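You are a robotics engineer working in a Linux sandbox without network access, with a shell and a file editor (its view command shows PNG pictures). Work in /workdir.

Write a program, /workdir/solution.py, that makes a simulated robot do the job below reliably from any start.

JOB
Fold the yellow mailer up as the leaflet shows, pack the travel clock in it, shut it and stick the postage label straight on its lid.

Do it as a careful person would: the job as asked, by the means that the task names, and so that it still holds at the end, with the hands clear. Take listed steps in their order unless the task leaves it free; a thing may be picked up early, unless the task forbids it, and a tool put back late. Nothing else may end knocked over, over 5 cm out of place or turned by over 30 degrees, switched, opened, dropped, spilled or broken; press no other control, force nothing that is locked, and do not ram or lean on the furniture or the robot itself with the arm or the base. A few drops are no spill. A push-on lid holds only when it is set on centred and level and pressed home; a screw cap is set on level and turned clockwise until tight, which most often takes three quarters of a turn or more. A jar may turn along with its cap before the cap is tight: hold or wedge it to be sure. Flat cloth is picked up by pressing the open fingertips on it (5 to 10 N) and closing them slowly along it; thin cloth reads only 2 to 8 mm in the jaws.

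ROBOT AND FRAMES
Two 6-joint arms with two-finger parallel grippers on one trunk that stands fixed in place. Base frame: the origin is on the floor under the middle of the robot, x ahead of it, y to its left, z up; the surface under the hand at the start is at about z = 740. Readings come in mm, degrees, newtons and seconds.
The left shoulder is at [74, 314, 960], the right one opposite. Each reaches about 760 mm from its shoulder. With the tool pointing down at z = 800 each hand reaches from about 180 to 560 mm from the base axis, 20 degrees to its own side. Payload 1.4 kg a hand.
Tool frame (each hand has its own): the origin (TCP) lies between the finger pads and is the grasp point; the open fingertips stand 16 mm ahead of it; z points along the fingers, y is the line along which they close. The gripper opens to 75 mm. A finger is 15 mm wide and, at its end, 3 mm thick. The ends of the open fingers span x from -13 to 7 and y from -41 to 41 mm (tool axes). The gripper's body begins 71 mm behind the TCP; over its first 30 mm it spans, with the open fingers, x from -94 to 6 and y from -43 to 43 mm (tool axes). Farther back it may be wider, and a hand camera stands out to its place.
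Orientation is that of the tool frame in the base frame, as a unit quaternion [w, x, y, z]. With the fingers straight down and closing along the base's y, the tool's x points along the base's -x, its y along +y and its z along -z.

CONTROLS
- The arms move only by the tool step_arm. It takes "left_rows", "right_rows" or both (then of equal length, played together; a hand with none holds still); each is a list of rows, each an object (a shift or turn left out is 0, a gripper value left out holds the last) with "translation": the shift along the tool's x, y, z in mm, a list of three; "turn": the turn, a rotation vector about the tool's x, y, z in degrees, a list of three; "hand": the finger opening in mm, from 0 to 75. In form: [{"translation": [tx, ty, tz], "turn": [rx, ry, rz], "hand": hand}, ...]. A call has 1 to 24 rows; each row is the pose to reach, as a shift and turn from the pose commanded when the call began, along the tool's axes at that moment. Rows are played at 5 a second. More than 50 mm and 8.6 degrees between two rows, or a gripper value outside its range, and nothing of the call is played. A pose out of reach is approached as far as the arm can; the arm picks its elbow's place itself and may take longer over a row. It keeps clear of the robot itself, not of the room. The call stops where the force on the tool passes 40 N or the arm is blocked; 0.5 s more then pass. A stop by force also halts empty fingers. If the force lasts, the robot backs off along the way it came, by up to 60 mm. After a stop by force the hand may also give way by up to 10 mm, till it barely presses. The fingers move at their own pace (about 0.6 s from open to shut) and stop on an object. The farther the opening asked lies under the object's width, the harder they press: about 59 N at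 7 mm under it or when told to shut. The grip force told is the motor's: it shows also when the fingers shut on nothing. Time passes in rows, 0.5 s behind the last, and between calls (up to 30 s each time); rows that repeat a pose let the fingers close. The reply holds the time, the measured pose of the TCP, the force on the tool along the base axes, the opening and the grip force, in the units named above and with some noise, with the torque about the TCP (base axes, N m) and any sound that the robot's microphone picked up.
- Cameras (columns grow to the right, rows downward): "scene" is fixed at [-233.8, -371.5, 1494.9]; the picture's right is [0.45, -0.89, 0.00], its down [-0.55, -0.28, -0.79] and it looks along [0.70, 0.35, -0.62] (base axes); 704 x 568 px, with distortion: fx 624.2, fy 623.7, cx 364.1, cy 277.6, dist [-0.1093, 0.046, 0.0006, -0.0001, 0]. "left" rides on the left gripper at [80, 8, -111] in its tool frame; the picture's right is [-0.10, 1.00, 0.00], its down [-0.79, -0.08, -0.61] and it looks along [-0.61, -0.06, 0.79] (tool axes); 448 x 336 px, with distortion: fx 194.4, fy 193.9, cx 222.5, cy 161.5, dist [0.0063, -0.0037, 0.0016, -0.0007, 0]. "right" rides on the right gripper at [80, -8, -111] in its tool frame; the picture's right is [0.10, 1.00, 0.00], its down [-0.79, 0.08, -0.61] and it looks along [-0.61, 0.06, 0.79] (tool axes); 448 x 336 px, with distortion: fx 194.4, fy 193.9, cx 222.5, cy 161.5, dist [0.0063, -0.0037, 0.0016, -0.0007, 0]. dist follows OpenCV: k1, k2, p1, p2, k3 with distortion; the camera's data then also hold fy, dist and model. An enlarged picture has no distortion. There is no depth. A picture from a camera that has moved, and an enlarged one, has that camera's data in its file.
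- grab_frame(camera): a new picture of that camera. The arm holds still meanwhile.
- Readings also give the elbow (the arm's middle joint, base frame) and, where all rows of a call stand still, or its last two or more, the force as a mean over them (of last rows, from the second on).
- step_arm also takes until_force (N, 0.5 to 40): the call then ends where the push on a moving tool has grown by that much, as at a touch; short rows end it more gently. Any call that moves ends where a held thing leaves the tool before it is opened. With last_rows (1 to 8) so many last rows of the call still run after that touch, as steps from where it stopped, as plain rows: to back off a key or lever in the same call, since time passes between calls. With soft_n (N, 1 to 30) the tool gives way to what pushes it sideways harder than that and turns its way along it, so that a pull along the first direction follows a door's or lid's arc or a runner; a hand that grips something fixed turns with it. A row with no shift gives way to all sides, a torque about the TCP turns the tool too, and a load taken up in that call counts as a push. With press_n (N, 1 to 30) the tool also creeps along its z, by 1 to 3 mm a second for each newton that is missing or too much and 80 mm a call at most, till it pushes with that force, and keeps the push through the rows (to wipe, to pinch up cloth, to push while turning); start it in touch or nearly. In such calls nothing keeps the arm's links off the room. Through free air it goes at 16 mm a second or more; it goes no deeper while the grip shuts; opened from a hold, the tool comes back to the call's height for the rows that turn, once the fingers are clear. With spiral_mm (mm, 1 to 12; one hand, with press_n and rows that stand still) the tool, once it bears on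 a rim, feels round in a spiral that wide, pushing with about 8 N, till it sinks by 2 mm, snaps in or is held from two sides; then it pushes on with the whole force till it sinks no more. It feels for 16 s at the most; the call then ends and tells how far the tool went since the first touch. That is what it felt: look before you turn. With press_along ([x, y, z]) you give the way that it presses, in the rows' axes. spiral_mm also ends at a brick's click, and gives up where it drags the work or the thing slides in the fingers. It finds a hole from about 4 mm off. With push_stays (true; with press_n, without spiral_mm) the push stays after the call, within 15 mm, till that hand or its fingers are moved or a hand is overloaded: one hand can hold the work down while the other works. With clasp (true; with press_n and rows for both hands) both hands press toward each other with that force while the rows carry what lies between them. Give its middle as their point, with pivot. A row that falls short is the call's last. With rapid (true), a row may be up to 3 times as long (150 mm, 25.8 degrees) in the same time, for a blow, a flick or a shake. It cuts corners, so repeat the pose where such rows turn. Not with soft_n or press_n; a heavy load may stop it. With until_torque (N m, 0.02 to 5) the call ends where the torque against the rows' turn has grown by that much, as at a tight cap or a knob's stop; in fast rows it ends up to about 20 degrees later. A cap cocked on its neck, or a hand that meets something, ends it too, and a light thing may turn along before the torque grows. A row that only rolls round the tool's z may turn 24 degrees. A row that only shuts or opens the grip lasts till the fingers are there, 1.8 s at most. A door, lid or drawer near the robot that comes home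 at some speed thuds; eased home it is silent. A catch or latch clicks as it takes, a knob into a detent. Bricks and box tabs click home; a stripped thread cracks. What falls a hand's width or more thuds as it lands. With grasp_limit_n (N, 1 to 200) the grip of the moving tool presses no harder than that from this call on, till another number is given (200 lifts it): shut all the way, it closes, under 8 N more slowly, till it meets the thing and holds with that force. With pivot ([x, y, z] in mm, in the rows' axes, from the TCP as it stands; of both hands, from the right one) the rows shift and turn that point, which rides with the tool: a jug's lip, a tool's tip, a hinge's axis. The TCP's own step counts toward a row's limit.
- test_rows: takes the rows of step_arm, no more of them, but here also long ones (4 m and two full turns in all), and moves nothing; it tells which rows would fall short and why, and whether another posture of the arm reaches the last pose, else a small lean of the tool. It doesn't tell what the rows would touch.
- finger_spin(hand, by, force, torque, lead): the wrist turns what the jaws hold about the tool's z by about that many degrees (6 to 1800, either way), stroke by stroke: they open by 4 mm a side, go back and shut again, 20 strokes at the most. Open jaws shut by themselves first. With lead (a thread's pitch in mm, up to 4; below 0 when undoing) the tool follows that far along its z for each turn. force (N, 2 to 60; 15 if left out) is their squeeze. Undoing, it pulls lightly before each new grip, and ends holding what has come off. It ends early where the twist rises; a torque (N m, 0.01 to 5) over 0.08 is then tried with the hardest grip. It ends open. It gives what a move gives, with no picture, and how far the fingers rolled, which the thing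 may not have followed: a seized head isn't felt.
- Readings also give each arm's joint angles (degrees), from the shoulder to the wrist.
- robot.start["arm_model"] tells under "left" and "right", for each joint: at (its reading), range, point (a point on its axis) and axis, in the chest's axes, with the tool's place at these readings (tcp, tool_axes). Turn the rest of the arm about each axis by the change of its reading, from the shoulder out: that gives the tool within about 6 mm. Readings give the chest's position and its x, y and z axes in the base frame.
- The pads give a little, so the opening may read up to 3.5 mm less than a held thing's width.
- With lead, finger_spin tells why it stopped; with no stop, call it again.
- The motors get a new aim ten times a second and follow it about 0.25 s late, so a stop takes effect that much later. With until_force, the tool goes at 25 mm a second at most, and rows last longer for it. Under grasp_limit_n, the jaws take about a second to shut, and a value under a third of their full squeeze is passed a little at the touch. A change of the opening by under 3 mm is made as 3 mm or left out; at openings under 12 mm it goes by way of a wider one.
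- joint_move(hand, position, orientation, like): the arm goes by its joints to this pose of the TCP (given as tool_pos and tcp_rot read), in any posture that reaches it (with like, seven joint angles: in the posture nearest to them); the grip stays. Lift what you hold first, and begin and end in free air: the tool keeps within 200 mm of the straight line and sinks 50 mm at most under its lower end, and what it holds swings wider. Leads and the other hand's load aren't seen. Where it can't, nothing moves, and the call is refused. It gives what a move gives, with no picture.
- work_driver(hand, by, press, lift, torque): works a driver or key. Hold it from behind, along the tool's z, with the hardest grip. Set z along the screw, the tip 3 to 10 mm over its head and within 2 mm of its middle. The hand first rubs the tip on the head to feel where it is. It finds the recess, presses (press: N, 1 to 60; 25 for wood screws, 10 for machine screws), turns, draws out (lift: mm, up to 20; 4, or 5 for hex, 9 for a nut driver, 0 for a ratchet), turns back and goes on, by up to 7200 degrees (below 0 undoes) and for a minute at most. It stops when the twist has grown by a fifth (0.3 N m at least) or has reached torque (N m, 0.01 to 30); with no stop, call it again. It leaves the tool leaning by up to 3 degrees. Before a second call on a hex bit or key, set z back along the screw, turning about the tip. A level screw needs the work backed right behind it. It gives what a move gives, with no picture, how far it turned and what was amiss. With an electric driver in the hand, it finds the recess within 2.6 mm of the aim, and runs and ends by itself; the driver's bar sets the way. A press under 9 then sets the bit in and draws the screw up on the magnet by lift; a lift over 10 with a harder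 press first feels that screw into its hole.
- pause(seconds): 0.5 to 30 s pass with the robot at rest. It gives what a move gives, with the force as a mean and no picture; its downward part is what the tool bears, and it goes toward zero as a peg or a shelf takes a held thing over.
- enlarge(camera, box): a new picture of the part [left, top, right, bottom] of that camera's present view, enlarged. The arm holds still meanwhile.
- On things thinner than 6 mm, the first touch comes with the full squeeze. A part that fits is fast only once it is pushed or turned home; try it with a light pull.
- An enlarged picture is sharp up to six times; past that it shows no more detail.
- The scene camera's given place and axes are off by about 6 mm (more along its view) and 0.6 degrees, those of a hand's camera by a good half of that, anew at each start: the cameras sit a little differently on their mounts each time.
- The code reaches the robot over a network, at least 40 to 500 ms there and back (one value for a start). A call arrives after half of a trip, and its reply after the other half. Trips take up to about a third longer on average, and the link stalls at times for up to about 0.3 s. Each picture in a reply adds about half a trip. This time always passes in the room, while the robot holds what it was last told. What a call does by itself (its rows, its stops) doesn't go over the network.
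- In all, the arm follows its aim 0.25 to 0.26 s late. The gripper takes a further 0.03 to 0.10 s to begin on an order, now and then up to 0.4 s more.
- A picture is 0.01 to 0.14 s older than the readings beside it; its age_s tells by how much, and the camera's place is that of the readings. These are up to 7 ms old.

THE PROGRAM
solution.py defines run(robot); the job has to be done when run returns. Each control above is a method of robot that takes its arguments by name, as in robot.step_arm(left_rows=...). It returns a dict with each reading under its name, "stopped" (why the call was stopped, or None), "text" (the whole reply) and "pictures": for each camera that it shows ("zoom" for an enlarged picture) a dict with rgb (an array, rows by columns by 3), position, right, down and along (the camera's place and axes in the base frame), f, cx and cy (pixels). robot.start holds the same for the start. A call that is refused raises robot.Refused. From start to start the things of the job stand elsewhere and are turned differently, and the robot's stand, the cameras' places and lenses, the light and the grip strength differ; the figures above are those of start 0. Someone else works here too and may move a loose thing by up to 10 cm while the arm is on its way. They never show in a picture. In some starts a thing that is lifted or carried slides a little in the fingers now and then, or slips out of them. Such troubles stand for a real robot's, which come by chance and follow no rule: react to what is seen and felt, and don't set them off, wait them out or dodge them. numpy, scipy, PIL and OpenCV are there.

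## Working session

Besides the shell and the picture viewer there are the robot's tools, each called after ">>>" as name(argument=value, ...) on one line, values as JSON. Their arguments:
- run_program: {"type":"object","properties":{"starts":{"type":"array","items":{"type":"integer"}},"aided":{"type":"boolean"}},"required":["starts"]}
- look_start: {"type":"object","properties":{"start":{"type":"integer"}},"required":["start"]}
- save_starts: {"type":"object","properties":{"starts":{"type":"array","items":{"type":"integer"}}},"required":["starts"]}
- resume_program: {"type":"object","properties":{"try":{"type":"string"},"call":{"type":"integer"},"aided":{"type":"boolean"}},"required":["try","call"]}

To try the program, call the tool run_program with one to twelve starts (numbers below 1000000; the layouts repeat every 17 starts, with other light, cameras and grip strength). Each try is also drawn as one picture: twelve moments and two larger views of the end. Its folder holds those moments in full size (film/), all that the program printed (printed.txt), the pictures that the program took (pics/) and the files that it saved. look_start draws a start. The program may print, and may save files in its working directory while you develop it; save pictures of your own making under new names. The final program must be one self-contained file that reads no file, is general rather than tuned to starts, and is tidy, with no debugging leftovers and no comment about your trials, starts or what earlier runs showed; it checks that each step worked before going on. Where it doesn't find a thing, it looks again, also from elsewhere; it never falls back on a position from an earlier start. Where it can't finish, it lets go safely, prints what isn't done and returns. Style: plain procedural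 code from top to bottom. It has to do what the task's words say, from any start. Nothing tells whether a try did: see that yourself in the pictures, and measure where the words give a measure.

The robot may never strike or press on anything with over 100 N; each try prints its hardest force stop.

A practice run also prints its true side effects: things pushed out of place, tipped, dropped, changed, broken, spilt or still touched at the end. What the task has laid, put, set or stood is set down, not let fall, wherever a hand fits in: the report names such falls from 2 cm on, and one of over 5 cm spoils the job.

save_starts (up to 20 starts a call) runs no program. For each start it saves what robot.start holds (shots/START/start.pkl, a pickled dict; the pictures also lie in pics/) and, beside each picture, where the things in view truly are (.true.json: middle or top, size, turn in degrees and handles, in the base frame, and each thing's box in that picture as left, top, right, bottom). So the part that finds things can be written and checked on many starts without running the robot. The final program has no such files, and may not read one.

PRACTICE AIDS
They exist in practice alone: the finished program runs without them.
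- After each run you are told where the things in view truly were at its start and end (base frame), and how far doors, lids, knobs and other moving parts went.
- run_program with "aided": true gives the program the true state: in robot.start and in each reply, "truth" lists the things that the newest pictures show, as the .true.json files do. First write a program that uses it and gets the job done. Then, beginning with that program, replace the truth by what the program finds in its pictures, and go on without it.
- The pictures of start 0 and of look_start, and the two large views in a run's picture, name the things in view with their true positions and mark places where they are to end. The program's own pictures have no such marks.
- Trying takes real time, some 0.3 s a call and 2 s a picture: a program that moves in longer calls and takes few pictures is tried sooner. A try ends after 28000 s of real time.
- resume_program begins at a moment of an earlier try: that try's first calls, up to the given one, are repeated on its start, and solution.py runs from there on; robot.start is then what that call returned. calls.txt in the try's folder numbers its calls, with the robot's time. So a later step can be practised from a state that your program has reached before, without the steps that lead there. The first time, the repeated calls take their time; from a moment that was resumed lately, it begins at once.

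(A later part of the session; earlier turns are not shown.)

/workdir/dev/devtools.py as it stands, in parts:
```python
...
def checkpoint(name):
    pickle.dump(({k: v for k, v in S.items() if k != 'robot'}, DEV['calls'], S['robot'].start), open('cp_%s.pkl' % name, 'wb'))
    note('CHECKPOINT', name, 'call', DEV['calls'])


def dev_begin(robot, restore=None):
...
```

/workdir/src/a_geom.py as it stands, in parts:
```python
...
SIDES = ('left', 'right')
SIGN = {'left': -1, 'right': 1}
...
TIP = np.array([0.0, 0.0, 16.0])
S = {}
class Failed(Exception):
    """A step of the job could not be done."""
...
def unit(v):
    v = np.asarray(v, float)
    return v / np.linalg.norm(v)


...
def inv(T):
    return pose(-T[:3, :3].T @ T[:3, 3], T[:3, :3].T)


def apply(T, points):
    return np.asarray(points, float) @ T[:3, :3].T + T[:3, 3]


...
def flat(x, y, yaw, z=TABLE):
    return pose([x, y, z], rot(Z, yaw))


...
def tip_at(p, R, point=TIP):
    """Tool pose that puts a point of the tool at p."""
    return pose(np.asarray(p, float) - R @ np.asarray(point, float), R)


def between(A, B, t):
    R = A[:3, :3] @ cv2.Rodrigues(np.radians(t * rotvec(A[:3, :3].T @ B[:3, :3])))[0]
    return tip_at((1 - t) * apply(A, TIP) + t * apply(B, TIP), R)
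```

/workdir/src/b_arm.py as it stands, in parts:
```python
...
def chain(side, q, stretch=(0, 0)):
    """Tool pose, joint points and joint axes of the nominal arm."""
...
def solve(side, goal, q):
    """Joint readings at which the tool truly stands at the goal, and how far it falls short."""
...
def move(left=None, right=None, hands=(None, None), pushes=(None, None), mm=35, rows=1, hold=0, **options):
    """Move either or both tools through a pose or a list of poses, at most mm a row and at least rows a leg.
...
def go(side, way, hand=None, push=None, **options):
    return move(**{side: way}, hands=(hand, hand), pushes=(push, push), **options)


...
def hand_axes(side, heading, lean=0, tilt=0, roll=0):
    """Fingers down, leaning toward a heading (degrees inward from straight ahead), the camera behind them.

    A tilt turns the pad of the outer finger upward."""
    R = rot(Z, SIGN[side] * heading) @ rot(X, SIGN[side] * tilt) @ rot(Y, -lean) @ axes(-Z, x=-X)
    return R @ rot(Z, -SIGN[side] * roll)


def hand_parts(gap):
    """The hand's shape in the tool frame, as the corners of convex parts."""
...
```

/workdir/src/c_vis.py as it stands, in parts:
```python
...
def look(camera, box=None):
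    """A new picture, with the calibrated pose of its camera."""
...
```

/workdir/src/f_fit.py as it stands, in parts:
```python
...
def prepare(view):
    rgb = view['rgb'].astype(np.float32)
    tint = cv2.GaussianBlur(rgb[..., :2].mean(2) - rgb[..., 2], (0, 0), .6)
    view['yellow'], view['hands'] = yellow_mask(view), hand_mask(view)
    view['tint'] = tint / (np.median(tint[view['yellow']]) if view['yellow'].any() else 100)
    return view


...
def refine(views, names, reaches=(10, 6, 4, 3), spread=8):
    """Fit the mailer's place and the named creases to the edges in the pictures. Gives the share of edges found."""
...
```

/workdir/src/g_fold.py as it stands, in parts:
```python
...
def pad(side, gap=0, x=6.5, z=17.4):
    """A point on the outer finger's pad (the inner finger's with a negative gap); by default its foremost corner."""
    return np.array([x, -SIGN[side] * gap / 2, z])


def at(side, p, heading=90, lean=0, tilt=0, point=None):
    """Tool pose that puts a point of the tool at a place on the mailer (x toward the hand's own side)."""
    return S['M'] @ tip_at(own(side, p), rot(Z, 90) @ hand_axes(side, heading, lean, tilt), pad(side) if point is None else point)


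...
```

```bash
cd /workdir; cat src/f_fit.py src/g_fold.py dev/devtools.py dev/x.py; cat mk dry nt show
```

```text
# ---------------------------------------------------------------- following the mailer's shape

NAMES = list(PANELS)


def panel_map():
    """The number of the panel at each square millimetre of the flat blank."""
    raster = np.full((501, 501), -1, np.int32)
    for k, name in enumerate(NAMES):
        cv2.fillPoly(raster, [np.int32(np.array(PANELS[name][3]) + 250.5)], k)
    return raster


PANEL_MAP = panel_map()


def panel_at(points):
    cell = np.clip(points[..., :2] + 250.5, 0, 500).astype(int)
    return PANEL_MAP[cell[..., 1], cell[..., 0]]


def panel_edges():
    """Points on all panels' outlines: place, outward normal, panel, and the crease that they lie on or -1."""
    rows = np.array([[*e, k] for k, name in enumerate(NAMES) for e in edge_points(PANELS[name][3], 5)])
    own, beyond = rows[:, 4].astype(int), panel_at(rows[:, :2] + 3.5 * rows[:, 2:4])
    parents = np.array([NAMES.index(PANELS[name][0] or 'floor') for name in NAMES])
    crease = np.where(beyond < 0, -1, np.where(parents[own] == beyond, own, np.where(parents[beyond] == own, beyond, -1)))
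    return np.c_[rows[:, :2], np.full(len(rows), CARD / 2)], np.c_[rows[:, 2:4], np.zeros(len(rows))], own, crease


EDGE, EDGE_OUT, EDGE_PANEL, EDGE_CREASE = panel_edges()


def fill_convex(mask, view, points, value=1):
    c = apply(inv(view['pose']), points)
    if (c[:, 2] > 5).any():
        cv2.fillConvexPoly(mask, cv2.convexHull(np.int32(np.round(pixels(view, c)))), value)


def hand_mask(view):
    """Where the two hands are in a picture."""
    mask = np.zeros(view['rgb'].shape[:2], np.uint8)
    for side, (T, gap, _) in view['tools'].items():
        for k, part in enumerate(hand_parts(gap)):
            if side != view['name'] or k not in (1, 2):
                fill_convex(mask, view, apply(T, part))
    return cv2.dilate(mask, np.ones((7, 7), np.uint8))


def prepare(view):
    rgb = view['rgb'].astype(np.float32)
    tint = cv2.GaussianBlur(rgb[..., :2].mean(2) - rgb[..., 2], (0, 0), .6)
    view['yellow'], view['hands'] = yellow_mask(view), hand_mask(view)
    view['tint'] = tint / (np.median(tint[view['yellow']]) if view['yellow'].any() else 100)
    return view


def placed_edges(angles, faces, chosen=slice(None)):
    """The edge points on the given faces (+1: the inside) and their outward normals, in the mailer's frame."""
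    T = np.array(list(panel_poses(angles).values()))[EDGE_PANEL[chosen]]
    points = EDGE[chosen] + np.outer(faces, Z) * CARD / 2
    return np.einsum('nij,nj->ni', T[:, :3, :3], points) + T[:, :3, 3], np.einsum('nij,nj->ni', T[:, :3, :3], EDGE_OUT[chosen])


def shown_edges(view, M, angles):
    """The edge points that a picture should show: their numbers, faces, pixels and outward directions."""
    eye, backs = apply(inv(M), view['pose'][:3, 3]), [inv(T) for T in panel_poses(angles).values()]
    eyes = np.array([apply(B, eye) for B in backs]) - Z * CARD / 2
    faces = np.sign(eyes[EDGE_PANEL, 2])
    points, out = placed_edges(angles, faces)
    bent = np.array([abs(angles.get(name, 0)) > 30 for name in NAMES] + [True])
    ok = bent[EDGE_CREASE] & (np.abs(eyes[EDGE_PANEL, 2]) > .15 * np.linalg.norm(points - eye, axis=1))
    for k, B in enumerate(backs):
        p = apply(B, points) - Z * CARD / 2
        crossing = p + (eyes[k] - p) * (p[:, 2] / (p[:, 2] - eyes[k, 2] + 1e-9))[:, None]
        ok &= ~((p[:, 2] * eyes[k, 2] < 0) & (panel_at(crossing) == k))
    C = inv(view['pose']) @ M
    q = pixels(view, apply(C, points))
    ok &= (apply(C, points)[:, 2] > 20) & (q > 4).all(1) & (q < np.array(view['tint'].shape[::-1]) - 5).all(1)
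    chosen = np.nonzero(ok)[0]
    chosen = chosen[view['hands'][np.int32(q[chosen, 1]), np.int32(q[chosen, 0])] == 0]
    points, out, q = points[chosen], out[chosen], q[chosen]
    face_normals = np.array([B[2, :3] for B in backs])[EDGE_PANEL[chosen]]
    normal = (pixels(view, apply(C, points + np.cross(face_normals, out))) - q)[:, ::-1] * [-1, 1] * faces[chosen, None]
    return chosen, faces[chosen], q, normal / (np.linalg.norm(normal, axis=1)[:, None] + 1e-9)


def edge_steps(view, q, normal, reach):
    """Along each normal, where the yellow falls off most steeply, and by how much."""
    steps = np.arange(-reach - 1, reach + 1.1, .5)
    t = sample(view['tint'], q[:, None] + steps[:, None] * normal[:, None])
    fall = t[:, :-4] - t[:, 4:]
    return strongest(np.maximum(fall, -.6 * fall * (t[:, :-4] > .45)) * (1 - .3 * np.abs(steps[2:-2]) / reach), steps[2:-2])


def outline_match(view, M, angles):
    """How well the mailer's shape covers the yellow in a picture, from 0 to 1."""
    mask = np.zeros(view['yellow'][::2, ::2].shape, np.uint8)
    for name, T in panel_poses(angles).items():
        corners = apply(M @ T, [(x, y, CARD / 2) for x, y in PANELS[name][3]])
        cv2.fillPoly(mask, [np.int32(project(view, corners) * 4)], 1, shift=3)
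    free = view['hands'][::2, ::2] == 0
    mask, yellow = (mask > 0) & free, view['yellow'][::2, ::2] & free
    return (mask & yellow).sum() / ((mask | yellow).sum() + 1)


def edge_match(view, M, angles):
    _, _, q, normal = shown_edges(view, M, angles)
    return (np.minimum(edge_steps(view, q, normal, 2)[1], .3) - .08).sum() / .22 if len(q) else 0


def scan_crease(views, name, candidates):
    """Set a crease to the angle that fits the pictures best."""
    def score(angle):
        angles = {**S['angles'], name: angle}
        return sum(edge_match(v, S['M'], angles) + 400 * outline_match(v, S['M'], angles) for v in views)
    S['angles'][name] = float(max(candidates, key=score))


def refine(views, names, reaches=(10, 6, 4, 3), spread=8):
    """Fit the mailer's place and the named creases to the edges in the pictures. Gives the share of edges found."""
    M0, angles0 = S['M'], dict(S['angles'])
    x = np.zeros(3 + len(names) + 6 * len(views))
    scale = np.r_[20, 20, 10, [spread] * len(names), [.7, .7, .7, .2, .2, .2] * len(views)]

    def unpack(x):
        cameras = [v['pose'] @ twist(d) for v, d in zip(views, x[3 + len(names):].reshape(-1, 6))]
        return M0 @ flat(*x[:3], z=0), {**angles0, **{n: angles0.get(n, 0) + d for n, d in zip(names, x[3:])}}, cameras

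    def misses(x):
        M, angles, cameras = unpack(x)
        return np.concatenate([((pixels(v, apply(inv(C) @ M, placed_edges(angles, faces, chosen)[0])) - q) * normal).sum(1)
                               for v, C, (chosen, faces, q, normal) in zip(views, cameras, found)])
    for reach in reaches:
        M, angles, cameras = unpack(x)
        found, shown = [], 1
        for view, C in zip(views, cameras):
            chosen, faces, q, normal = shown_edges({**view, 'pose': C}, M, angles)
            shift, height = edge_steps(view, q, normal, reach)
            found.append([a[height > .12] for a in (chosen, faces, q + shift[:, None] * normal, normal)])
            shown += len(chosen)
        r = misses(x)
        jac = np.array([(misses(x + .01 * e) - r) / .01 for e in np.eye(len(x))]).T
        step = np.zeros(len(x))
        for width in np.geomspace(reach, max(.6, reach / 5), 8):
            w = 1 / (1 + ((r + jac @ step) / width) ** 2) ** 2
            step = -np.linalg.solve(jac.T * w @ jac + np.diag(2 / scale ** 2), jac.T @ (w * r) + 2 * x / scale ** 2)
        x = x + step
    S['M'], S['angles'], _ = unpack(x)
    share = (np.abs(misses(x)) < 1).sum() / shown
    fitted(share, shown, x[:3], names)
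    return share


# ---------------------------------------------------------------- folding

def own(side, p):
    """A point or direction in the mailer's frame, given with x toward the hand's own side."""
    return np.array([SIGN[side] * p[0], p[1], p[2]], float)


def pad(side, gap=0, x=6.5, z=17.4):
    """A point on the outer finger's pad (the inner finger's with a negative gap); by default its foremost corner."""
    return np.array([x, -SIGN[side] * gap / 2, z])


def at(side, p, heading=90, lean=0, tilt=0, point=None):
    """Tool pose that puts a point of the tool at a place on the mailer (x toward the hand's own side)."""
    return S['M'] @ tip_at(own(side, p), rot(Z, 90) @ hand_axes(side, heading, lean, tilt), pad(side) if point is None else point)


def raised(T, height):
    return pose([0, 0, height]) @ T


def rise(side, height, hand=None):
    go(side, raised(S['aim'][side], height), hand)


def hold_down(side, x, y, gap=50, lean=40, force=16, heading=90):
    """Press the mailer on the table with both fingertips."""
    T = at(side, (x, y, CARD), heading, lean)
    go(side, [raised(T, 70), raised(T, 8)], gap)
    go(side, [raised(T, -1), (T, -force * Z)], rows=3)


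def let_up(side, height=70):
    T = S['aim'][side]
    go(side, [T, raised(T, 6)], rows=2)
    go(side, raised(T, height))


def catch_edge(side, x, y, heading, finger, gap, force):
    """Lift a flat panel's edge by a pad's friction, then rock the pad so that its corner gets under the edge."""
    point = pad(side, finger * gap, -3)
    inward = finger * np.array([-cosd(heading), -sind(heading), 0])
    push = own(side, force * inward)

    def stance(past, z, lean=0):
        return at(side, np.array([x, y, z]) + past * inward, heading + finger * 10, lean, finger * (10 + lean / 5), point)
    go(side, [stance(-8, 60), stance(-6, 10)], gap)
    go(side, [stance(-6, -1), stance(4, -1), (stance(0, -1), push)], mm=4, rows=3)
    go(side, [stance(0, 10), stance(1, 15, 38)], push=push, mm=5)


import pickle, os, sys, time
np.set_printoptions(suppress=True, precision=2, linewidth=200)
DEV = {'calls': 0, 'truth': {}, 'out': None}
SHORT = {'front wall': 'F', 'back wall': 'B', 'lid': 'L', 'tuck flap': 'T'}
for _s in ('left', 'right'):
    for _n, _k in (('outer wall', 'o'), ('wall top', 't'), ('inner wall', 'i'), ('front ear', 'fe'), ('back ear', 'be'), ('lid wing', 'w')):
        SHORT[_s + ' ' + _n] = _s[0] + _k


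def note(*a):
    if DEV['out'] is None:
        DEV['out'] = open('notes.txt', 'a')
    print(*a, file=DEV['out'], flush=True)


class Spy:
    def __init__(self, robot):
        self.robot = robot; self.start = robot.start; self.Refused = robot.Refused
        self.take(robot.start)

    def take(self, r):
        DEV['truth'] = {t['name']: t for t in r.get('truth', [])}
        DEV.setdefault('things', {}).update({n: t for n, t in DEV['truth'].items() if n in ('travel clock', 'label feeder', 'postage label')})

    def __getattr__(self, name):
        def call(**kw):
            r = getattr(self.robot, name)(**kw)
            DEV['calls'] += 1
            self.take(r)
            return r
        return call


def truth_text():
    T = DEV['truth']
    if 'yellow mailer' not in T:
        return ''
    m = T['yellow mailer']
    head = 'M %g %g %g y%g t%g ' % (*m['centre'], m['yaw'], m['tilt'])
    head, DEV['head'] = head if head != DEV.get('head') else '', head
    return head + '| ' + ' '.join('%s=%d' % (k, round(T['yellow mailer ' + n]['now'])) for n, k in SHORT.items() if 'yellow mailer ' + n in T and abs(T['yellow mailer ' + n]['now']) > .6)


def truth_M():
    m = DEV['truth']['yellow mailer']
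    return flat(m['centre'][0], m['centre'][1], m['yaw'])


def heard():
    r = S['reply']
    known = ('time', 'left_', 'right_', 'chest', 'left joints allow', 'right joints allow')
    extra = [l for l in r['text'].split('\n') if not l.startswith(known)]
    if 'M' in S:
        Mi = inv(S['M'])
        o = '#%d t%.0f ' % (DEV['calls'], r['time'])
        for side in SIDES:
            P = DEV.get('point', {}).get(side, TIP)
            p = apply(Mi @ tool(side), P)
            moved = np.linalg.norm(p - DEV.get(side, 0)) > .6 or np.abs(S['cmd'][side] - DEV.get(side + 'c', 0)).max() > .01 or abs(opening(side) - DEV.get(side + 'o', 0)) > .5
            if moved:
                DEV[side] = p; DEV[side + 'c'] = S['cmd'][side]; DEV[side + 'o'] = opening(side)
                o += '%s(%.1f %.1f %.1f) e(%.1f %.1f %.1f) f(%.1f %.1f %.0f) o%.1f ' % (side[0].upper(), *p, *(p - apply(Mi @ S['aim'][side], P)), *felt(side), opening(side))
        note(o, truth_text(), warnings(), *extra)
    if DEV.get('strict') and (r['stopped'] or 'out of reach' in r['text']):
        raise SystemExit('stopped')


def keep(view):
    d = {k: v for k, v in view.items()}
    d['rgb'] = cv2.imencode('.png', view['rgb'])[1]
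    d['truth'] = DEV['truth']; d['M'] = S.get('M'); d['angles'] = dict(S.get('angles', {}))
    os.makedirs('views', exist_ok=True)
    pickle.dump(d, open('views/%04d_%s.pkl' % (DEV['calls'], view['name']), 'wb'))


def shot(centre=(0, 0, 30), size=170, hands=()):
    v = dict(S['scene0']); v['pose'] = camera_pose(v)
    c = apply(S['M'], centre); q = project(v, c); w = size * v['f'] / np.linalg.norm(c - v['pose'][:3, 3])
    look('scene', [max(0, q[0] - w), max(0, q[1] - .8 * w), min(704, q[0] + w), min(568, q[1] + .8 * w)])
    for h in hands:
        look(h)


def checkpoint(name):
    pickle.dump(({k: v for k, v in S.items() if k != 'robot'}, DEV['calls'], S['robot'].start), open('cp_%s.pkl' % name, 'wb'))
    note('CHECKPOINT', name, 'call', DEV['calls'])


def dev_begin(robot, restore=None):
    spy = Spy(robot)
    if restore:
        state, DEV['calls'], spy.start = pickle.load(open('/workdir/runs/%s/cp_%s.pkl' % restore, 'rb'))
        S.update(state); S['robot'] = spy
    else:
        begin(spy)
        S['scene0'] = robot.start['pictures']['scene']


def zoom(side, p, size=40):
    v = dict(S['robot'].start['pictures'][side])
    v['pose'] = camera_pose(v) if side == 'scene' else tool(side) @ twist(S['cal'][side][12:18]) @ S['mount'][side]
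    c = apply(S['M'], p); q = project(v, c); w = max(size * v['f'] / np.linalg.norm(c - v['pose'][:3, 3]), 20)
    H, W = v['rgb'].shape[:2]
    w = min(w, W / 2 - 1)
    q = np.clip(q, [w, .75 * w], [W - w, H - .75 * w])
    return look(side, [q[0] - w, q[1] - .75 * w, q[0] + w, q[1] + .75 * w])


TRUE = {'front': 'front wall', 'back': 'back wall', 'lid': 'lid', 'tuck': 'tuck flap'}
for _s in ('left', 'right'):
    for _n, _k in (('outer wall', 'outer'), ('wall top', 'top'), ('inner wall', 'inner'), ('front ear',) * 2, ('back ear',) * 2, ('lid wing', 'wing')):
        TRUE[_s + ' ' + _k] = _s + ' ' + _n


def fitted(share, shown, d, names):
    T = DEV['truth']
    note('  fit %.2f/%d d(%.1f %.1f %.1f)' % (share, shown, *d), ' '.join('%s=%.0f/%s' % (SHORT[TRUE[n]], S['angles'][n], '%.0f' % T['yellow mailer ' + TRUE[n]]['now'] if 'yellow mailer ' + TRUE[n] in T else '') for n in names))


def felt(side):
    q = joints(side)
    T, p, a = chain(side, q)
    goal = T @ inv(read_pose(side)) @ S['cmd'][side]
    c = q.copy()
    for _ in range(5):
        U, p2, a2 = chain(side, c)
        c += np.linalg.lstsq(np.c_[np.radians(np.cross(a2, U[:3, 3] - p2)), a2].T, np.r_[goal[:3, 3] - U[:3, 3], rotvec(goal[:3, :3] @ U[:3, :3].T)], rcond=1e-3)[0]
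    behind = c - q - S['lag'][side][1] * weight_torque(side, q) - S['lag'][side][2] - S['lag'][side][0] * S['way'][side]
    give = np.degrees(np.cross(a, apply(T, TIP) - p) / 1000 / STIFFNESS[:, None])
    return S['M'][:3, :3].T @ np.linalg.lstsq(give, behind, rcond=None)[0]


def cloud(gap):
    key = ('cloud', round(gap))
    if key not in DEV:
        out = []
        for part in hand_parts(gap):
            c = part.reshape(2, 2, 2, 3)
            n = [2 + int(np.linalg.norm(np.diff(c, axis=k), axis=3).max() / 9) for k in range(3)]
            w = [np.c_[1 - np.linspace(0, 1, k), np.linspace(0, 1, k)] for k in n]
            g = np.einsum('ia,jb,kc,abcd->ijkd', *w, c)
            m = np.ones(n, bool); m[1:-1, 1:-1, 1:-1] = False
            out.append(g[m])
        DEV[key] = np.concatenate(out)
    return DEV[key]


def warn(key, value):
    w = DEV.setdefault('warn', {})
    w[key] = min(w.get(key, 1e9), value)


def warnings():
    return ' '.join('!%s=%.0f' % kv for kv in DEV.pop('warn', {}).items())


def planned(goals):
    from scipy.spatial import cKDTree
    P = {}
    for side in SIDES:
        T, gap = goals[side][:2] if side in goals else (S['aim'][side], None)
        gap = S['hand'][side] if gap is None else gap
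        c = cloud(gap)
        U, p, a = true_chain(side, S['q'][side], S['cal'][side], weight_torque(side, S['q'][side]))
        ball = np.array([unit(v) for v in np.random.RandomState(0).randn(30, 3)]) * 32
        P[side] = np.concatenate([apply(T, c)] + [ball + x for x in (p[4] - 15 * a[4], p[3], (p[3] + p[4]) / 2, (2 * p[3] + p[2]) / 3)])
        if side in goals:
            short = np.linalg.norm(untwist(inv(U) @ T))
            if short > 2:
                warn(side[0] + 'short', -short)
            low = P[side][:len(c)][c[:, 2] < -30, 2].min() - TABLE
            if low < 10:
                warn(side[0] + 'table', low)
            x = np.r_[P[side][P[side][:, 2] < 850, 0], 999].min()
            if x < 165:
                warn(side[0] + 'slab', x)
            for name, t in DEV.get('things', {}).items():
                d = np.linalg.norm(np.maximum(np.abs(apply(inv(flat(*t['centre'][:2], t['yaw'], t['centre'][2])), P[side])) - np.array(t['size']) / 2, 0), axis=1).min()
                if d < 10:
                    warn(side[0] + name.split()[1], d)
    d = cKDTree(P['left']).query(P['right'], distance_upper_bound=30)[0].min()
    if d < 14:
        warn('hands', d)


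def run(robot):
    dev_begin(robot,('005_start8','cal'))
    S['push']={s:np.zeros(3) for s in SIDES}; S['angles']={}
    for s in SIDES: S['model'][s]['low'][2]=26
    DEV['strict']=1
    hold_down('left',0,20,75,10,12)
    G=flat(345,10,-90)
    d=unit(G[:3,3]-S['M'][:3,3])
    go('left',G@inv(S['M'])@S['aim']['left'],push=-12*Z+S['M'][:3,:3].T@d*3,mm=10,rows=8)
    S['M']=G
    let_up('left')
    refine([prepare(look(s)) for s in SIDES],[],(25,15,8,4,3))
    go('left',at('left',(130,130,80),10,0,10))
    hold_down('right',-20,10,75,40,18)
    DEV['point']={'left':pad('left',40)}
    catch_edge('left',116.8,156,0,1,40,4)
    zoom('left',[-117,150,15],40)
    def stance(a,x,r=100,t=45,lean=30):
        n=np.array([cosd(t),sind(t)*sind(a),sind(t)*cosd(a)])
        return at('left',(x,51.5+r*cosd(a),r*sind(a)),np.degrees(np.arctan2(n[1],n[0])),lean,np.degrees(np.arcsin(n[2])),pad('left',40,3,11))
    F=lambda a,f=1.7,n=2: own('left',(-n,-f*sind(a),f*cosd(a)))
    go('left',stance(20,115),push=F(20),mm=8)
    zoom('left',[-117,150,30],60)
    go('left',[(stance(a,113),F(a)) for a in (35,50)],mm=10)
    look('left');look('right')
    go('left',[(stance(a,110,t=55),F(a)) for a in (65,80)],mm=10)
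    look('left');look('right')
    checkpoint('a')
#!/bin/bash
cd /workdir; cat src/[a-y]_*.py dev/devtools.py dev/${1:-x}.py > solution.py; python3 -c "import solution"; date
#!/usr/bin/env python3
"""./dry [x]: play dev/x.py's motions without a robot and print reach and clearance warnings."""
import sys,os,glob,traceback
os.chdir('/tmp')
for f in sorted(glob.glob('/workdir/src/[a-y]_*.py'))+['/workdir/dev/devtools.py','/workdir/dev/%s.py'%(sys.argv[1:] or ['x'])[0]]: exec(compile(open(f).read(),f,'exec'))
note=print
def play(paths,**o):
    n=max(map(len,paths.values())); DEV['rows']=DEV.get('rows',0)+n+4
    for i in range(n):
        g={s:p[min(i,len(p)-1)] for s,p in paths.items()}
        for s in g:
            command(s,g[s][0],g[s][2])
            if g[s][1] is not None: S['hand'][s]=g[s][1]
        planned(g)
    for s in paths: S['aim'][s],_,S['push'][s]=paths[s][-1]
    w=warnings()
    if w: print(' '.join('%s:%d'%(f.name,f.lineno) for f in traceback.extract_stack() if f.name not in ('play','move','go','<module>')),w)
    return True
tool=lambda s:S['aim'][s]
opening=lambda s:S['hand'][s]
for n in ('look','prepare','zoom','shot','checkpoint','wait','learn_lag','scan_crease','survey'): globals()[n]=lambda *a,**k:None
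refine=lambda *a,**k:1
import types
run(types.SimpleNamespace(start={},Refused=ValueError))
print('seconds',DEV['rows']/5)
#!/bin/bash
cd /workdir; d=$(ls -d runs/* | tail -1); [ -n "$1" ] && d=$(ls -d runs/$(printf %03d $1)_start${2:-*} | head -1); echo $d; date; cat $d/notes.txt | cut -c1-200; tail -5 $d/printed.txt
#!/usr/bin/env python3
import sys; sys.path.insert(0,'/workdir/dev')
from off import *
a=sys.argv[1:]+[None]*5
V=views(a[0],'*'+(a[1] or '').replace('all',''))
if a[2]: 
    lo,hi=map(int,a[2].split('-')); V=[v for v in V if lo<=v['n']<=hi]
cols=int(a[3] or 3); w=int(a[4] or 448)
ims=[]
for v in V:
    im=cv2.resize(v['rgb'],(w,w*3//4),interpolation=cv2.INTER_AREA if v['rgb'].shape[1]>w else cv2.INTER_CUBIC)
    if v['name']!='scene': im=im[::-1,::-1].copy()
    cv2.putText(im,'%d %s'%(v['n'],v['name']),(3,14),0,.5,(255,0,0),1); ims.append(im)
save(montage(ims,cols,w,w*3//4))
```

```bash
cd /workdir; cat > dev/t.py <<'EOF'
def run(robot):
    dev_begin(robot,('005_start8','cal'))
    S['push']={s:np.zeros(3) for s in SIDES}; S['angles']={}
    T=at('left',(0,20,73),90,10)
    go('left',T)
    P={}
    for s in SIDES:
        U,p,a=chain(s,S['q'][s]); print(s,S['q'][s]); print(np.c_[p,apply(inv(U),p)]); P[s]=np.r_[p,[apply(U,[-44,0,-200]),apply(U,[-44,0,-90]),apply(U,TIP)]]
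    print(np.linalg.norm(P['left'][:,None]-P['right'][None],axis=2).round())
EOF
./dry t
```

```text
left [ 43.57  48.58  68.28  56.04  80.62 -63.01]
[[  60.    300.    919.1   177.43 -425.51 -140.89]
 [  74.49  286.22  960.    160.59 -406.14 -178.49]
 [ 217.91  149.73 1134.65   39.98 -222.83 -325.31]
 [ 395.95  -19.57 1077.54  -54.78   -5.43 -239.4 ]
 [ 430.94  -52.91 1008.95  -61.98   35.2  -166.35]
 [ 401.7   -32.96  969.52  -43.99   -0.02 -131.08]]
right [ 30.49  14.41  93.89  76.23  89.06 -12.36]
[[  60.   -300.    919.1   263.74   63.6    62.1 ]
 [  77.18 -289.79  960.    247.28   60.78   19.76]
 [ 133.81 -256.51 1215.74  202.16   55.18 -240.34]
 [ 350.47 -128.93 1195.73  -44.21    1.18 -240.27]
 [ 379.42 -111.9  1118.77  -82.6    -8.49 -166.22]
 [ 342.75 -132.81 1086.77  -43.98   -0.   -130.98]]
[[600. 591. 635. 587. 558. 543. 570. 532. 525.]
 [588. 576. 603. 551. 526. 513. 536. 504. 506.]
 [523. 493. 423. 315. 308. 313. 310. 321. 378.]
 [465. 434. 379. 167. 102. 125. 144. 131. 221.]
 [455. 429. 415. 217. 135. 142. 186. 127. 186.]
 [437. 414. 427. 251. 170. 165. 217. 141. 170.]
 [459. 431. 401. 200. 126. 138. 172. 132. 203.]
 [428. 409. 447. 285. 203. 191. 249. 161. 162.]
 [460. 452. 540. 399. 317. 300. 362. 265. 223.]]
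seconds 2.6
```

```bash
cd /workdir; ls runs/022_start8 runs/022_start8/film; ls runs | head -40
```

```text
runs/022_start8:
calls.txt
film
film.png
notes.txt
printed.txt
solution.py

runs/022_start8/film:
00_56s.png
01_56s.png
02_56s.png
03_56s.png
04_56s.png
05_56s.png
06_59s.png
07_59s.png
08_59s.png
09_59s.png
10_59s.png
11_59s.png
002_start0
003_start4
004_start4
005_start16
005_start8
005_start9
006_start16
007_start16
008_start16
009_start16
010_start16
011_start8
012_start8
013_start8
014_start8
015_start8
016_start8
017_start8
018_start8
019_start8
020_start8
021_start8
022_start8
```

```bash
cd /workdir; python3 - <<'EOF'
import re
s=open('dev/devtools.py').read()
s=s.replace("randn(30, 3)]) * 32","randn(40, 3)]) * 45")
open('dev/devtools.py','w').write(s)
s=open('src/g_fold.py').read()
s=s.replace('''def hold_down(''','''def parked(side):
    return at(side, (220, 30, 140), 80, 0)


def hold_down(''')
open('src/g_fold.py','w').write(s)
s=open('dev/x.py').read()
s=s.replace("    hold_down('left',0,20,75,10,12)","    go('right',parked('right'))\n    hold_down('left',0,20,75,15,12)")
open('dev/x.py','w').write(s)
EOF
./dry; ./mk
```

```text
seconds 31.8
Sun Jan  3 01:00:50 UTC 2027
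```

>>> resume_program(try="005_start8", call=43, aided=true)

```text
start 8: the program ran to its end; ended at 86 s after 23 calls; force stops 0; side effects: lp mailer is still touched; picture: runs/023_start8/film.png
truly, at the start (base frame, mm): yellow mailer middle [394.0, 2.0, 741.0], turned -104.0 degrees; travel clock middle [454.0, 381.0, 752.0], turned -168.0 degrees; yellow mailer inside top [398.0, 1.0, 743.0], turned -104.0 degrees; postage label middle [493.0, -245.0, 815.0], turned -107.0 degrees; yellow mailer right inner wall middle [353.0, -159.0, 741.0], turned to 0.0 degrees (shut 90.0, open 0.0); yellow mailer right wall top middle [360.0, -134.0, 741.0], turned to 0.0 degrees (shut 90.0, open 0.0); yellow mailer right front ear middle [296.0, -84.0, 741.0], turned to -0.0 degrees (shut 90.0, open 0.0); yellow mailer right outer wall middle [367.0, -107.0, 741.0], turned to -0.0 degrees (shut 90.0, open 0.0); yellow mailer right back ear middle [440.0, -120.0, 741.0], turned to 0.0 degrees (shut 90.0, open 0.0); yellow mailer front wall middle [321.0, 20.0, 741.0], turned to 0.0 degrees (shut 90.0, open 0.0); yellow mailer back wall middle [467.0, -17.0, 741.0], turned to -0.0 degrees (shut 90.0, open 0.0); yellow mailer right lid wing middle [517.0, -126.0, 741.0], turned to 0.0 degrees (shut 90.0, open 0.0); label feeder middle [532.0, -257.0, 777.0], turned -107.0 degrees; yellow mailer lid middle [539.0, -35.0, 741.0], turned to -0.0 degrees (shut 90.0, open 0.0); yellow mailer left front ear middle [348.0, 124.0, 741.0], turned to -0.0 degrees (shut 90.0, open 0.0); yellow mailer left outer wall middle [422.0, 111.0, 741.0], turned to -0.0 degrees (shut 90.0, open 0.0)
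truly, at the end (base frame, mm): yellow mailer middle [364.0, 13.0, 741.0], turned -102.0 degrees; travel clock middle [454.0, 381.0, 752.0], turned -168.0 degrees; yellow mailer inside top [367.0, 12.0, 743.0], turned -102.0 degrees; postage label middle [493.0, -245.0, 815.0], turned -107.0 degrees; yellow mailer back wall middle [438.0, -3.0, 742.0], turned to 0.0 degrees (shut 90.0, open 0.0); yellow mailer front wall middle [290.0, 29.0, 742.0], turned to 0.1 degrees (shut 90.0, open 0.0); yellow mailer left outer wall middle [387.0, 123.0, 742.0], turned to 0.0 degrees (shut 90.0, open 0.0); yellow mailer left back ear middle [458.0, 102.0, 742.0], turned to 0.0 degrees (shut 90.0, open 0.0); yellow mailer left wall top middle [393.0, 150.0, 742.0], turned to -0.0 degrees (shut 90.0, open 0.0); yellow mailer left front ear middle [313.0, 133.0, 742.0], turned to 0.0 degrees (shut 90.0, open 0.0); yellow mailer right outer wall middle [340.0, -97.0, 742.0], turned to 0.0 degrees (shut 90.0, open 0.0); yellow mailer right back ear middle [414.0, -107.0, 742.0], turned to 0.0 degrees (shut 90.0, open 0.0); yellow mailer left inner wall middle [398.0, 176.0, 742.0], turned to -0.0 degrees (shut 90.0, open 0.0); yellow mailer lid middle [510.0, -18.0, 742.0], turned to -0.0 degrees (shut 90.0, open 0.0); yellow mailer right front ear middle [269.0, -76.0, 742.0], turned to 0.0 degrees (shut 90.0, open 0.0); yellow mailer right wall top middle [334.0, -123.0, 742.0], turned to -0.0 degrees (shut 90.0, open 0.0)
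truly, parts that move: yellow mailer right inner wall turns from 90 (shut) to 0 (open) degrees: 0 at the start, 0 to 0 on the way, -0 at the end; yellow mailer right wall top turns from 90 (shut) to 0 (open) degrees: 0 at the start, 0 to 0 on the way, -0 at the end; yellow mailer right front ear turns from 90 (shut) to 0 (open) degrees: -0 at the start, -0 to -0 on the way, 0 at the end; yellow mailer right outer wall turns from 90 (shut) to 0 (open) degrees: -0 at the start, -0 to -0 on the way, 0 at the end; yellow mailer right back ear turns from 90 (shut) to 0 (open) degrees: 0 at the start, 0 to 0 on the way, 0 at the end; yellow mailer front wall turns from 90 (shut) to 0 (open) degrees: 0 at the start, 0 to 0.1 on the way, 0.1 at the end; yellow mailer back wall turns from 90 (shut) to 0 (open) degrees: -0 at the start, -0 to -0 on the way, 0 at the end; yellow mailer right lid wing turns from 90 (shut) to 0 (open) degrees: 0 at the start, 0 to 0 on the way, 0 at the end
```

```bash
cd /workdir; ./nt; ./show - all 0-999 4 400
```

```text
runs/023_start8
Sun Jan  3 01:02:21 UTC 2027
#44 t58 L(-213.2 -155.5 206.5) e(1.5 0.8 1.5) f(-0.1 -0.2 -1) o75.1 R(214.2 29.9 140.8) e(0.6 -1.3 -0.6) f(-0.3 0.1 0) o75.1  M 394 2 741 y-104 t0 |  
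#45 t61 L(4.8 20.4 14.8) e(-1.1 0.4 0.8) f(0.1 0.1 -0) o75.1 R(213.7 29.9 140.4) e(0.1 -1.2 -1.0) f(-0.0 0.1 0) o75.1  |  
#46 t63 L(5.3 18.7 4.6) e(-0.6 -1.3 -1.4) f(0.0 -0.0 -12) o75.1  |  
#47 t65 L(-7.3 -23.6 5.3) e(-1.7 0.2 -0.7) f(-0.2 -2.9 -12) o74.5  M 364 13 741 y-102 t0 |  
#48 t66 L(4.6 22.4 14.6) e(-1.3 2.4 2.6) f(0.8 0.3 -2) o75.1 R(231.7 16.2 140.4) e(-0.2 -1.2 -1.0) f(-0.0 0.1 0) o75.1  M 363 13 742 y-102 t0 |  
#49 t67 L(5.8 24.0 79.6) e(-0.1 4.0 3.5) f(0.8 0.2 -2) o75.1  |  
  fit 0.90/318 d(7.1 10.2 -12.6) 
#52 t70 L(-129.3 136.0 77.6) e(-0.2 -0.4 -3.7) f(0.1 -0.4 1) o75.1 R(217.9 54.7 140.4) e(0.0 -1.2 -1.0) f(-0.0 0.1 0) o75.1  |  !lshort=-4
#53 t72 L(-128.9 139.2 80.9) e(0.2 2.7 -0.5) f(0.2 -0.6 0) o75.1 R(-23.5 7.1 15.1) e(0.6 -2.9 -1.1) f(0.2 0.0 0) o75.1  |  
#54 t74 R(-19.6 5.6 4.4) e(4.5 -4.4 -3.8) f(-0.2 -0.0 -18) o75.1  M 364 13 741 y-102 t0 |  
#55 t76 L(-125.2 148.7 11.4) e(-0.8 2.0 1.4) f(0.6 0.6 -1) o40.0  |  !lshort=-7
#56 t78 L(-118.4 147.5 4.7) e(0.1 0.9 5.7) f(4.4 0.3 -2) o40.3  |  !lshort=-6
#57 t80 L(-90.9 143.8 12.9) e(24.4 -4.5 3.4) f(0.5 0.7 0) o40.0  |  !lshort=-6
#59 t82 L(-97.4 142.5 39.1) e(12.9 -1.6 10.3) f(0.3 -0.1 0) o40.0  |  
#61 t84 L(-96.9 103.5 75.4) e(13.4 -10.4 5.3) f(0.3 0.5 -0) o40.0  |  
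#64 t86 L(-98.3 55.5 91.2) e(11.0 -12.7 -0.0) f(0.3 0.1 -0) o40.0  |  
CHECKPOINT a call 66
```

View /workdir/pics/m.png

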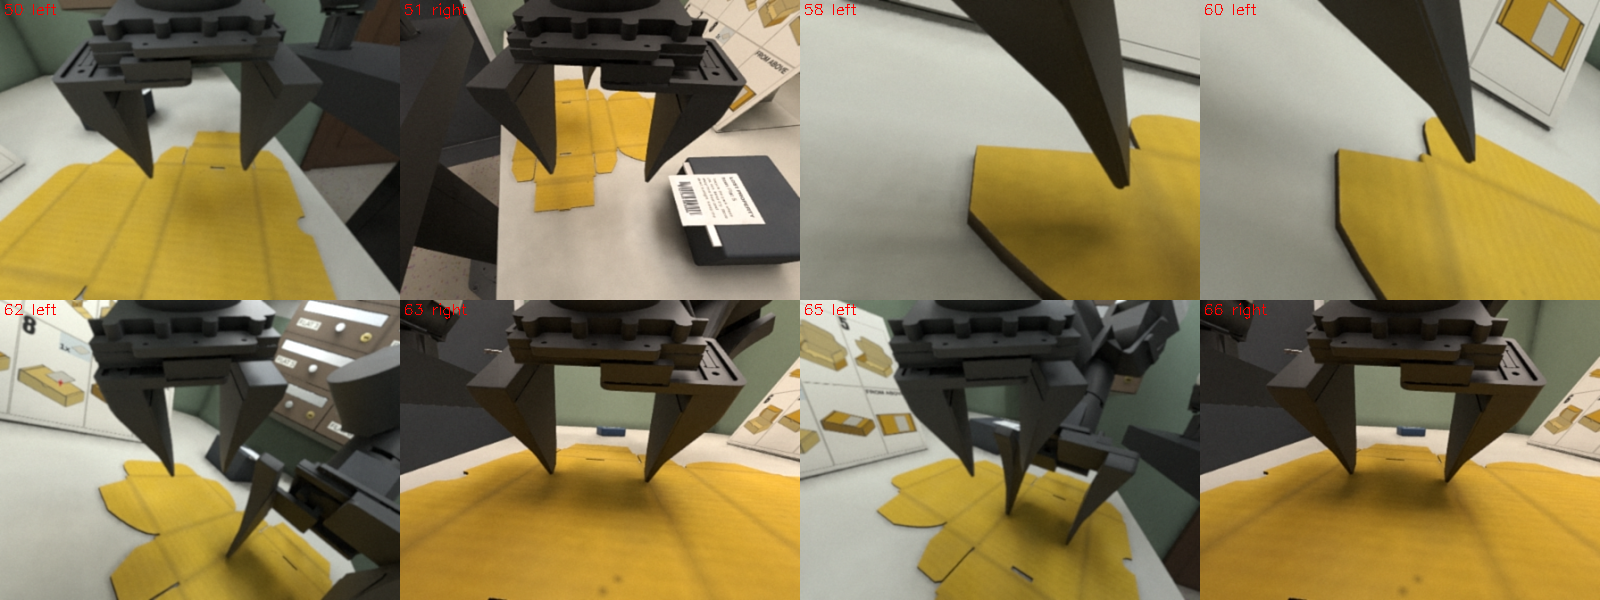

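```bash
cd /workdir; python3 - <<'EOF'
s=open('src/b_arm.py').read()
s+='''

def wrist_points(side, T, gap=0):
    """Where the wrist would be with the tool at T; None if that is out of reach or the hand would meet the trunk."""
    q, short = solve(side, T, [SIGN[side] * 35, 50, 70, 60, 90, 0])
    corners = apply(T, hand_parts(gap).reshape(-1, 3))
    if short > 1 or ((corners[:, 0] < 170) & (corners[:, 2] < 855)).any():
        return None
    return np.r_[chain(side, q)[1][3:], apply(T, [[-44, 0, -70], [50, 0, -120]])]


def apart(a, b):
    return np.linalg.norm(a[:, None] - b, axis=2).min()
'''
open('src/b_arm.py','w').write(s)
s=open('src/g_fold.py').read()
s+='''def peg_axes(side, places):
    """An orientation, as upright as may be, in which the shut fingertips reach these places; and the wrist at each."""
    for lean in (18, 28, 38):
        for heading in (30, 55, 80, 5):
            R = hand_axes(side, heading, lean)
            wrists = [wrist_points(side, tip_at(p, R, pad(side))) for p in places]
            if all(w is not None for w in wrists):
                return R, wrists, lean
    return None


def slide_blank(goal):
    """Slide the flat blank to a place, caught between two fingertips that stand in opposite notches."""
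    start, choices = S['M'], []
    for left, right in (((-136, -54), (136, 54)), ((-136, 54), (136, -54)), ((-90, 101), (90, 101))):
        notches = np.array([[*left, 0], [*right, 0]])
        out = np.array([unit(notches[0] - notches[1]), unit(notches[1] - notches[0])])
        pegs = [peg_axes(side, [apply(M, p + 20 * d) for M in (start, goal)]) for side, p, d in zip(SIDES, notches, out)]
        if all(pegs) and min(map(apart, pegs[0][1], pegs[1][1])) > 115:
            choices.append((pegs[0][2] + pegs[1][2], notches, out, [peg[0] for peg in pegs]))
    if not choices:
        raise Failed('the flat mailer is out of reach')
    _, notches, out, turns = min(choices, key=lambda choice: choice[0])
    mouths = np.array([unit(d + [0, .7 * np.sign(p[1]) * (.3 + (abs(p[0]) > 100)), 0]) for p, d in zip(notches, out)])

    def pegs(stops):
        return [[tip_at(apply(M, p + away * (mouth if away > 0 else d) + z * Z), R, pad(side, x=4)) for M, away, z in stops]
                for side, p, d, mouth, R in zip(SIDES, notches, out, mouths, turns)]
    move(*pegs([(start, 18, 110), (start, 18, 10)]), hands=(0, 0))
    way = [(between(start, goal, t), -4, 0) for t in np.linspace(0, 1, 7)]
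    move(*pegs([(start, 18, 0)] + way + [(goal, 15, 1), (goal, 15, 15)]), mm=12, rows=2)
    S['M'] = goal
    move(*pegs([(goal, 15, 110)]))


'''
open('src/g_fold.py','w').write(s)
s=open('dev/x.py').read()
a=s.index("    go('right',parked"); b=s.index("    go('left',at('left',(130")
s=s[:a]+'''    slide_blank(flat(348,50,-90))
    move(parked('left'),parked('right'),hands=(75,75))
    refine([prepare(look(s)) for s in SIDES],[],(25,15,8,4,3))
    checkpoint('placed')
'''+s[b:]
open('dev/x.py','w').write(s)
EOF
./dry; ./mk
```

```text
seconds 30.6
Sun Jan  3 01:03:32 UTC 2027
```

>>> resume_program(try="005_start8", call=43, aided=true)

```text
start 8: the program ran to its end; ended at 86 s after 21 calls; force stops 0; side effects: lp mailer is still touched; picture: runs/024_start8/film.png
truly, at the start (base frame, mm): yellow mailer middle [394.0, 2.0, 741.0], turned -104.0 degrees; travel clock middle [454.0, 381.0, 752.0], turned -168.0 degrees; yellow mailer inside top [398.0, 1.0, 743.0], turned -104.0 degrees; postage label middle [493.0, -245.0, 815.0], turned -107.0 degrees; yellow mailer right inner wall middle [353.0, -159.0, 741.0], turned to 0.0 degrees (shut 90.0, open 0.0); yellow mailer right wall top middle [360.0, -134.0, 741.0], turned to 0.0 degrees (shut 90.0, open 0.0); yellow mailer right front ear middle [296.0, -84.0, 741.0], turned to -0.0 degrees (shut 90.0, open 0.0); yellow mailer right outer wall middle [367.0, -107.0, 741.0], turned to -0.0 degrees (shut 90.0, open 0.0); yellow mailer right back ear middle [440.0, -120.0, 741.0], turned to 0.0 degrees (shut 90.0, open 0.0); yellow mailer front wall middle [321.0, 20.0, 741.0], turned to 0.0 degrees (shut 90.0, open 0.0); yellow mailer back wall middle [467.0, -17.0, 741.0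], turned to -0.0 degrees (shut 90.0, open 0.0); yellow mailer right lid wing middle [517.0, -126.0, 741.0], turned to 0.0 degrees (shut 90.0, open 0.0); label feeder middle [532.0, -257.0, 777.0], turned -107.0 degrees; yellow mailer lid middle [539.0, -35.0, 741.0], turned to -0.0 degrees (shut 90.0, open 0.0); yellow mailer left front ear middle [348.0, 124.0, 741.0], turned to -0.0 degrees (shut 90.0, open 0.0); yellow mailer left outer wall middle [422.0, 111.0, 741.0], turned to -0.0 degrees (shut 90.0, open 0.0)
truly, at the end (base frame, mm): yellow mailer middle [384.0, 34.0, 741.0], turned -102.0 degrees; travel clock middle [454.0, 381.0, 752.0], turned -168.0 degrees; yellow mailer inside top [388.0, 33.0, 743.0], turned -102.0 degrees; postage label middle [493.0, -245.0, 815.0], turned -107.0 degrees; yellow mailer back wall middle [458.0, 18.0, 742.0], turned to 0.0 degrees (shut 90.0, open 0.0); yellow mailer front wall middle [310.0, 50.0, 742.0], turned to 0.0 degrees (shut 90.0, open 0.0); yellow mailer left outer wall middle [408.0, 144.0, 742.0], turned to 0.0 degrees (shut 90.0, open 0.0); yellow mailer left back ear middle [479.0, 123.0, 742.0], turned to 0.0 degrees (shut 90.0, open 0.0); yellow mailer left wall top middle [414.0, 171.0, 742.0], turned to 0.0 degrees (shut 90.0, open 0.0); yellow mailer left front ear middle [334.0, 154.0, 742.0], turned to 0.0 degrees (shut 90.0, open 0.0); yellow mailer right outer wall middle [360.0, -76.0, 742.0], turned to 0.0 degrees (shut 90.0, open 0.0); yellow mailer left inner wall middle [419.0, 197.0, 742.0], turned to -0.0 degrees (shut 90.0, open 0.0); yellow mailer right back ear middle [434.0, -86.0, 742.0], turned to 0.0 degrees (shut 90.0, open 0.0); yellow mailer lid middle [530.0, 2.0, 742.0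], turned to -0.0 degrees (shut 90.0, open 0.0); yellow mailer right front ear middle [289.0, -55.0, 742.0], turned to 0.0 degrees (shut 90.0, open 0.0); yellow mailer left lid wing middle [551.0, 94.0, 742.0], turned to -0.0 degrees (shut 90.0, open 0.0)
truly, parts that move: yellow mailer right inner wall turns from 90 (shut) to 0 (open) degrees: 0 at the start, 0 to 0 on the way, 0 at the end; yellow mailer right wall top turns from 90 (shut) to 0 (open) degrees: 0 at the start, 0 to 0 on the way, 0 at the end; yellow mailer right front ear turns from 90 (shut) to 0 (open) degrees: -0 at the start, -0 to -0 on the way, 0 at the end; yellow mailer right outer wall turns from 90 (shut) to 0 (open) degrees: -0 at the start, -0 to -0 on the way, 0 at the end; yellow mailer right back ear turns from 90 (shut) to 0 (open) degrees: 0 at the start, 0 to 0 on the way, 0 at the end; yellow mailer front wall turns from 90 (shut) to 0 (open) degrees: 0 at the start, 0 to 0 on the way, 0 at the end; yellow mailer back wall turns from 90 (shut) to 0 (open) degrees: -0 at the start, -0 to -0 on the way, 0 at the end; yellow mailer right lid wing turns from 90 (shut) to 0 (open) degrees: 0 at the start, 0 to 0 on the way, 0 at the end
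```

```bash
cd /workdir; ./nt; ./show - all 0-999 4 400
```

```text
runs/024_start8
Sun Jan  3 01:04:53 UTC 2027
#44 t59 L(-143.4 -66.3 11.9) e(1.0 -0.3 -0.6) f(-0.1 0.1 0) o0.0 R(145.2 70.5 12.2) e(1.0 -0.5 -0.4) f(-0.1 0.1 -0) o0.0  M 394 2 741 y-104 t0 |  
#45 t64 L(-167.0 -147.3 19.6) e(-0.2 2.8 2.1) f(0.5 0.9 -3) o0.0 R(73.7 53.9 18.7) e(-1.5 2.7 1.2) f(-0.1 0.1 -0) o0.0  M 384 34 742 y-102 t0 |  
#46 t65 L(-142.1 -62.1 116.0) e(-0.1 2.1 3.5) f(0.8 0.8 -3) o0.0 R(142.8 72.7 114.3) e(-0.3 3.7 1.7) f(-0.0 0.1 -0) o0.0  |  
#47 t67 L(-213.0 33.3 142.6) e(0.6 2.2 1.2) f(-0.1 0.2 -1) o75.1 R(214.9 30.1 141.5) e(1.3 -1.0 0.1) f(-0.1 0.1 0) o75.1  |  
  fit 0.80/360 d(23.5 28.5 -12.5) 
CHECKPOINT placed call 49
#50 t70 L(-133.6 98.6 91.1) e(-4.5 -37.9 9.8) f(-0.1 -0.1 1) o75.1 R(187.6 43.1 141.3) e(2.6 -0.8 -0.1) f(-0.2 -0.0 0) o75.1  |  !lshort=-42
#51 t72 R(-23.3 10.2 12.9) e(0.8 0.2 -3.3) f(1.1 -0.2 2) o75.1  |  
#52 t74 R(-19.5 5.4 3.8) e(4.6 -4.6 -4.4) f(-0.1 -0.0 -18) o74.8  M 384 34 741 y-102 t0 |  
#53 t76 L(-125.6 150.0 12.2) e(-1.2 3.3 2.2) f(0.2 -0.2 -1) o40.0  |  !lshort=-62
#54 t78 L(-116.1 150.1 6.1) e(2.4 3.4 7.1) f(4.1 0.6 -2) o40.3 R(-18.5 5.2 3.2) e(5.6 -4.8 -5.0) f(-0.0 -0.1 -18) o74.8  |  !lshort=-8
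#55 t81 L(-89.7 143.9 11.1) e(25.7 -4.4 1.7) f(-0.2 -0.2 1) o40.0  |  !lshort=-8
#57 t82 L(-97.1 142.9 38.5) e(13.3 -1.1 9.8) f(0.2 -0.2 0) o40.0  |  
#59 t84 L(-96.7 103.0 74.4) e(13.5 -10.9 4.3) f(0.2 0.3 0) o40.0  |  
#62 t86 L(-98.5 55.4 91.0) e(10.8 -12.7 -0.3) f(0.2 0.2 -1) o40.0  |  
CHECKPOINT a call 64
```

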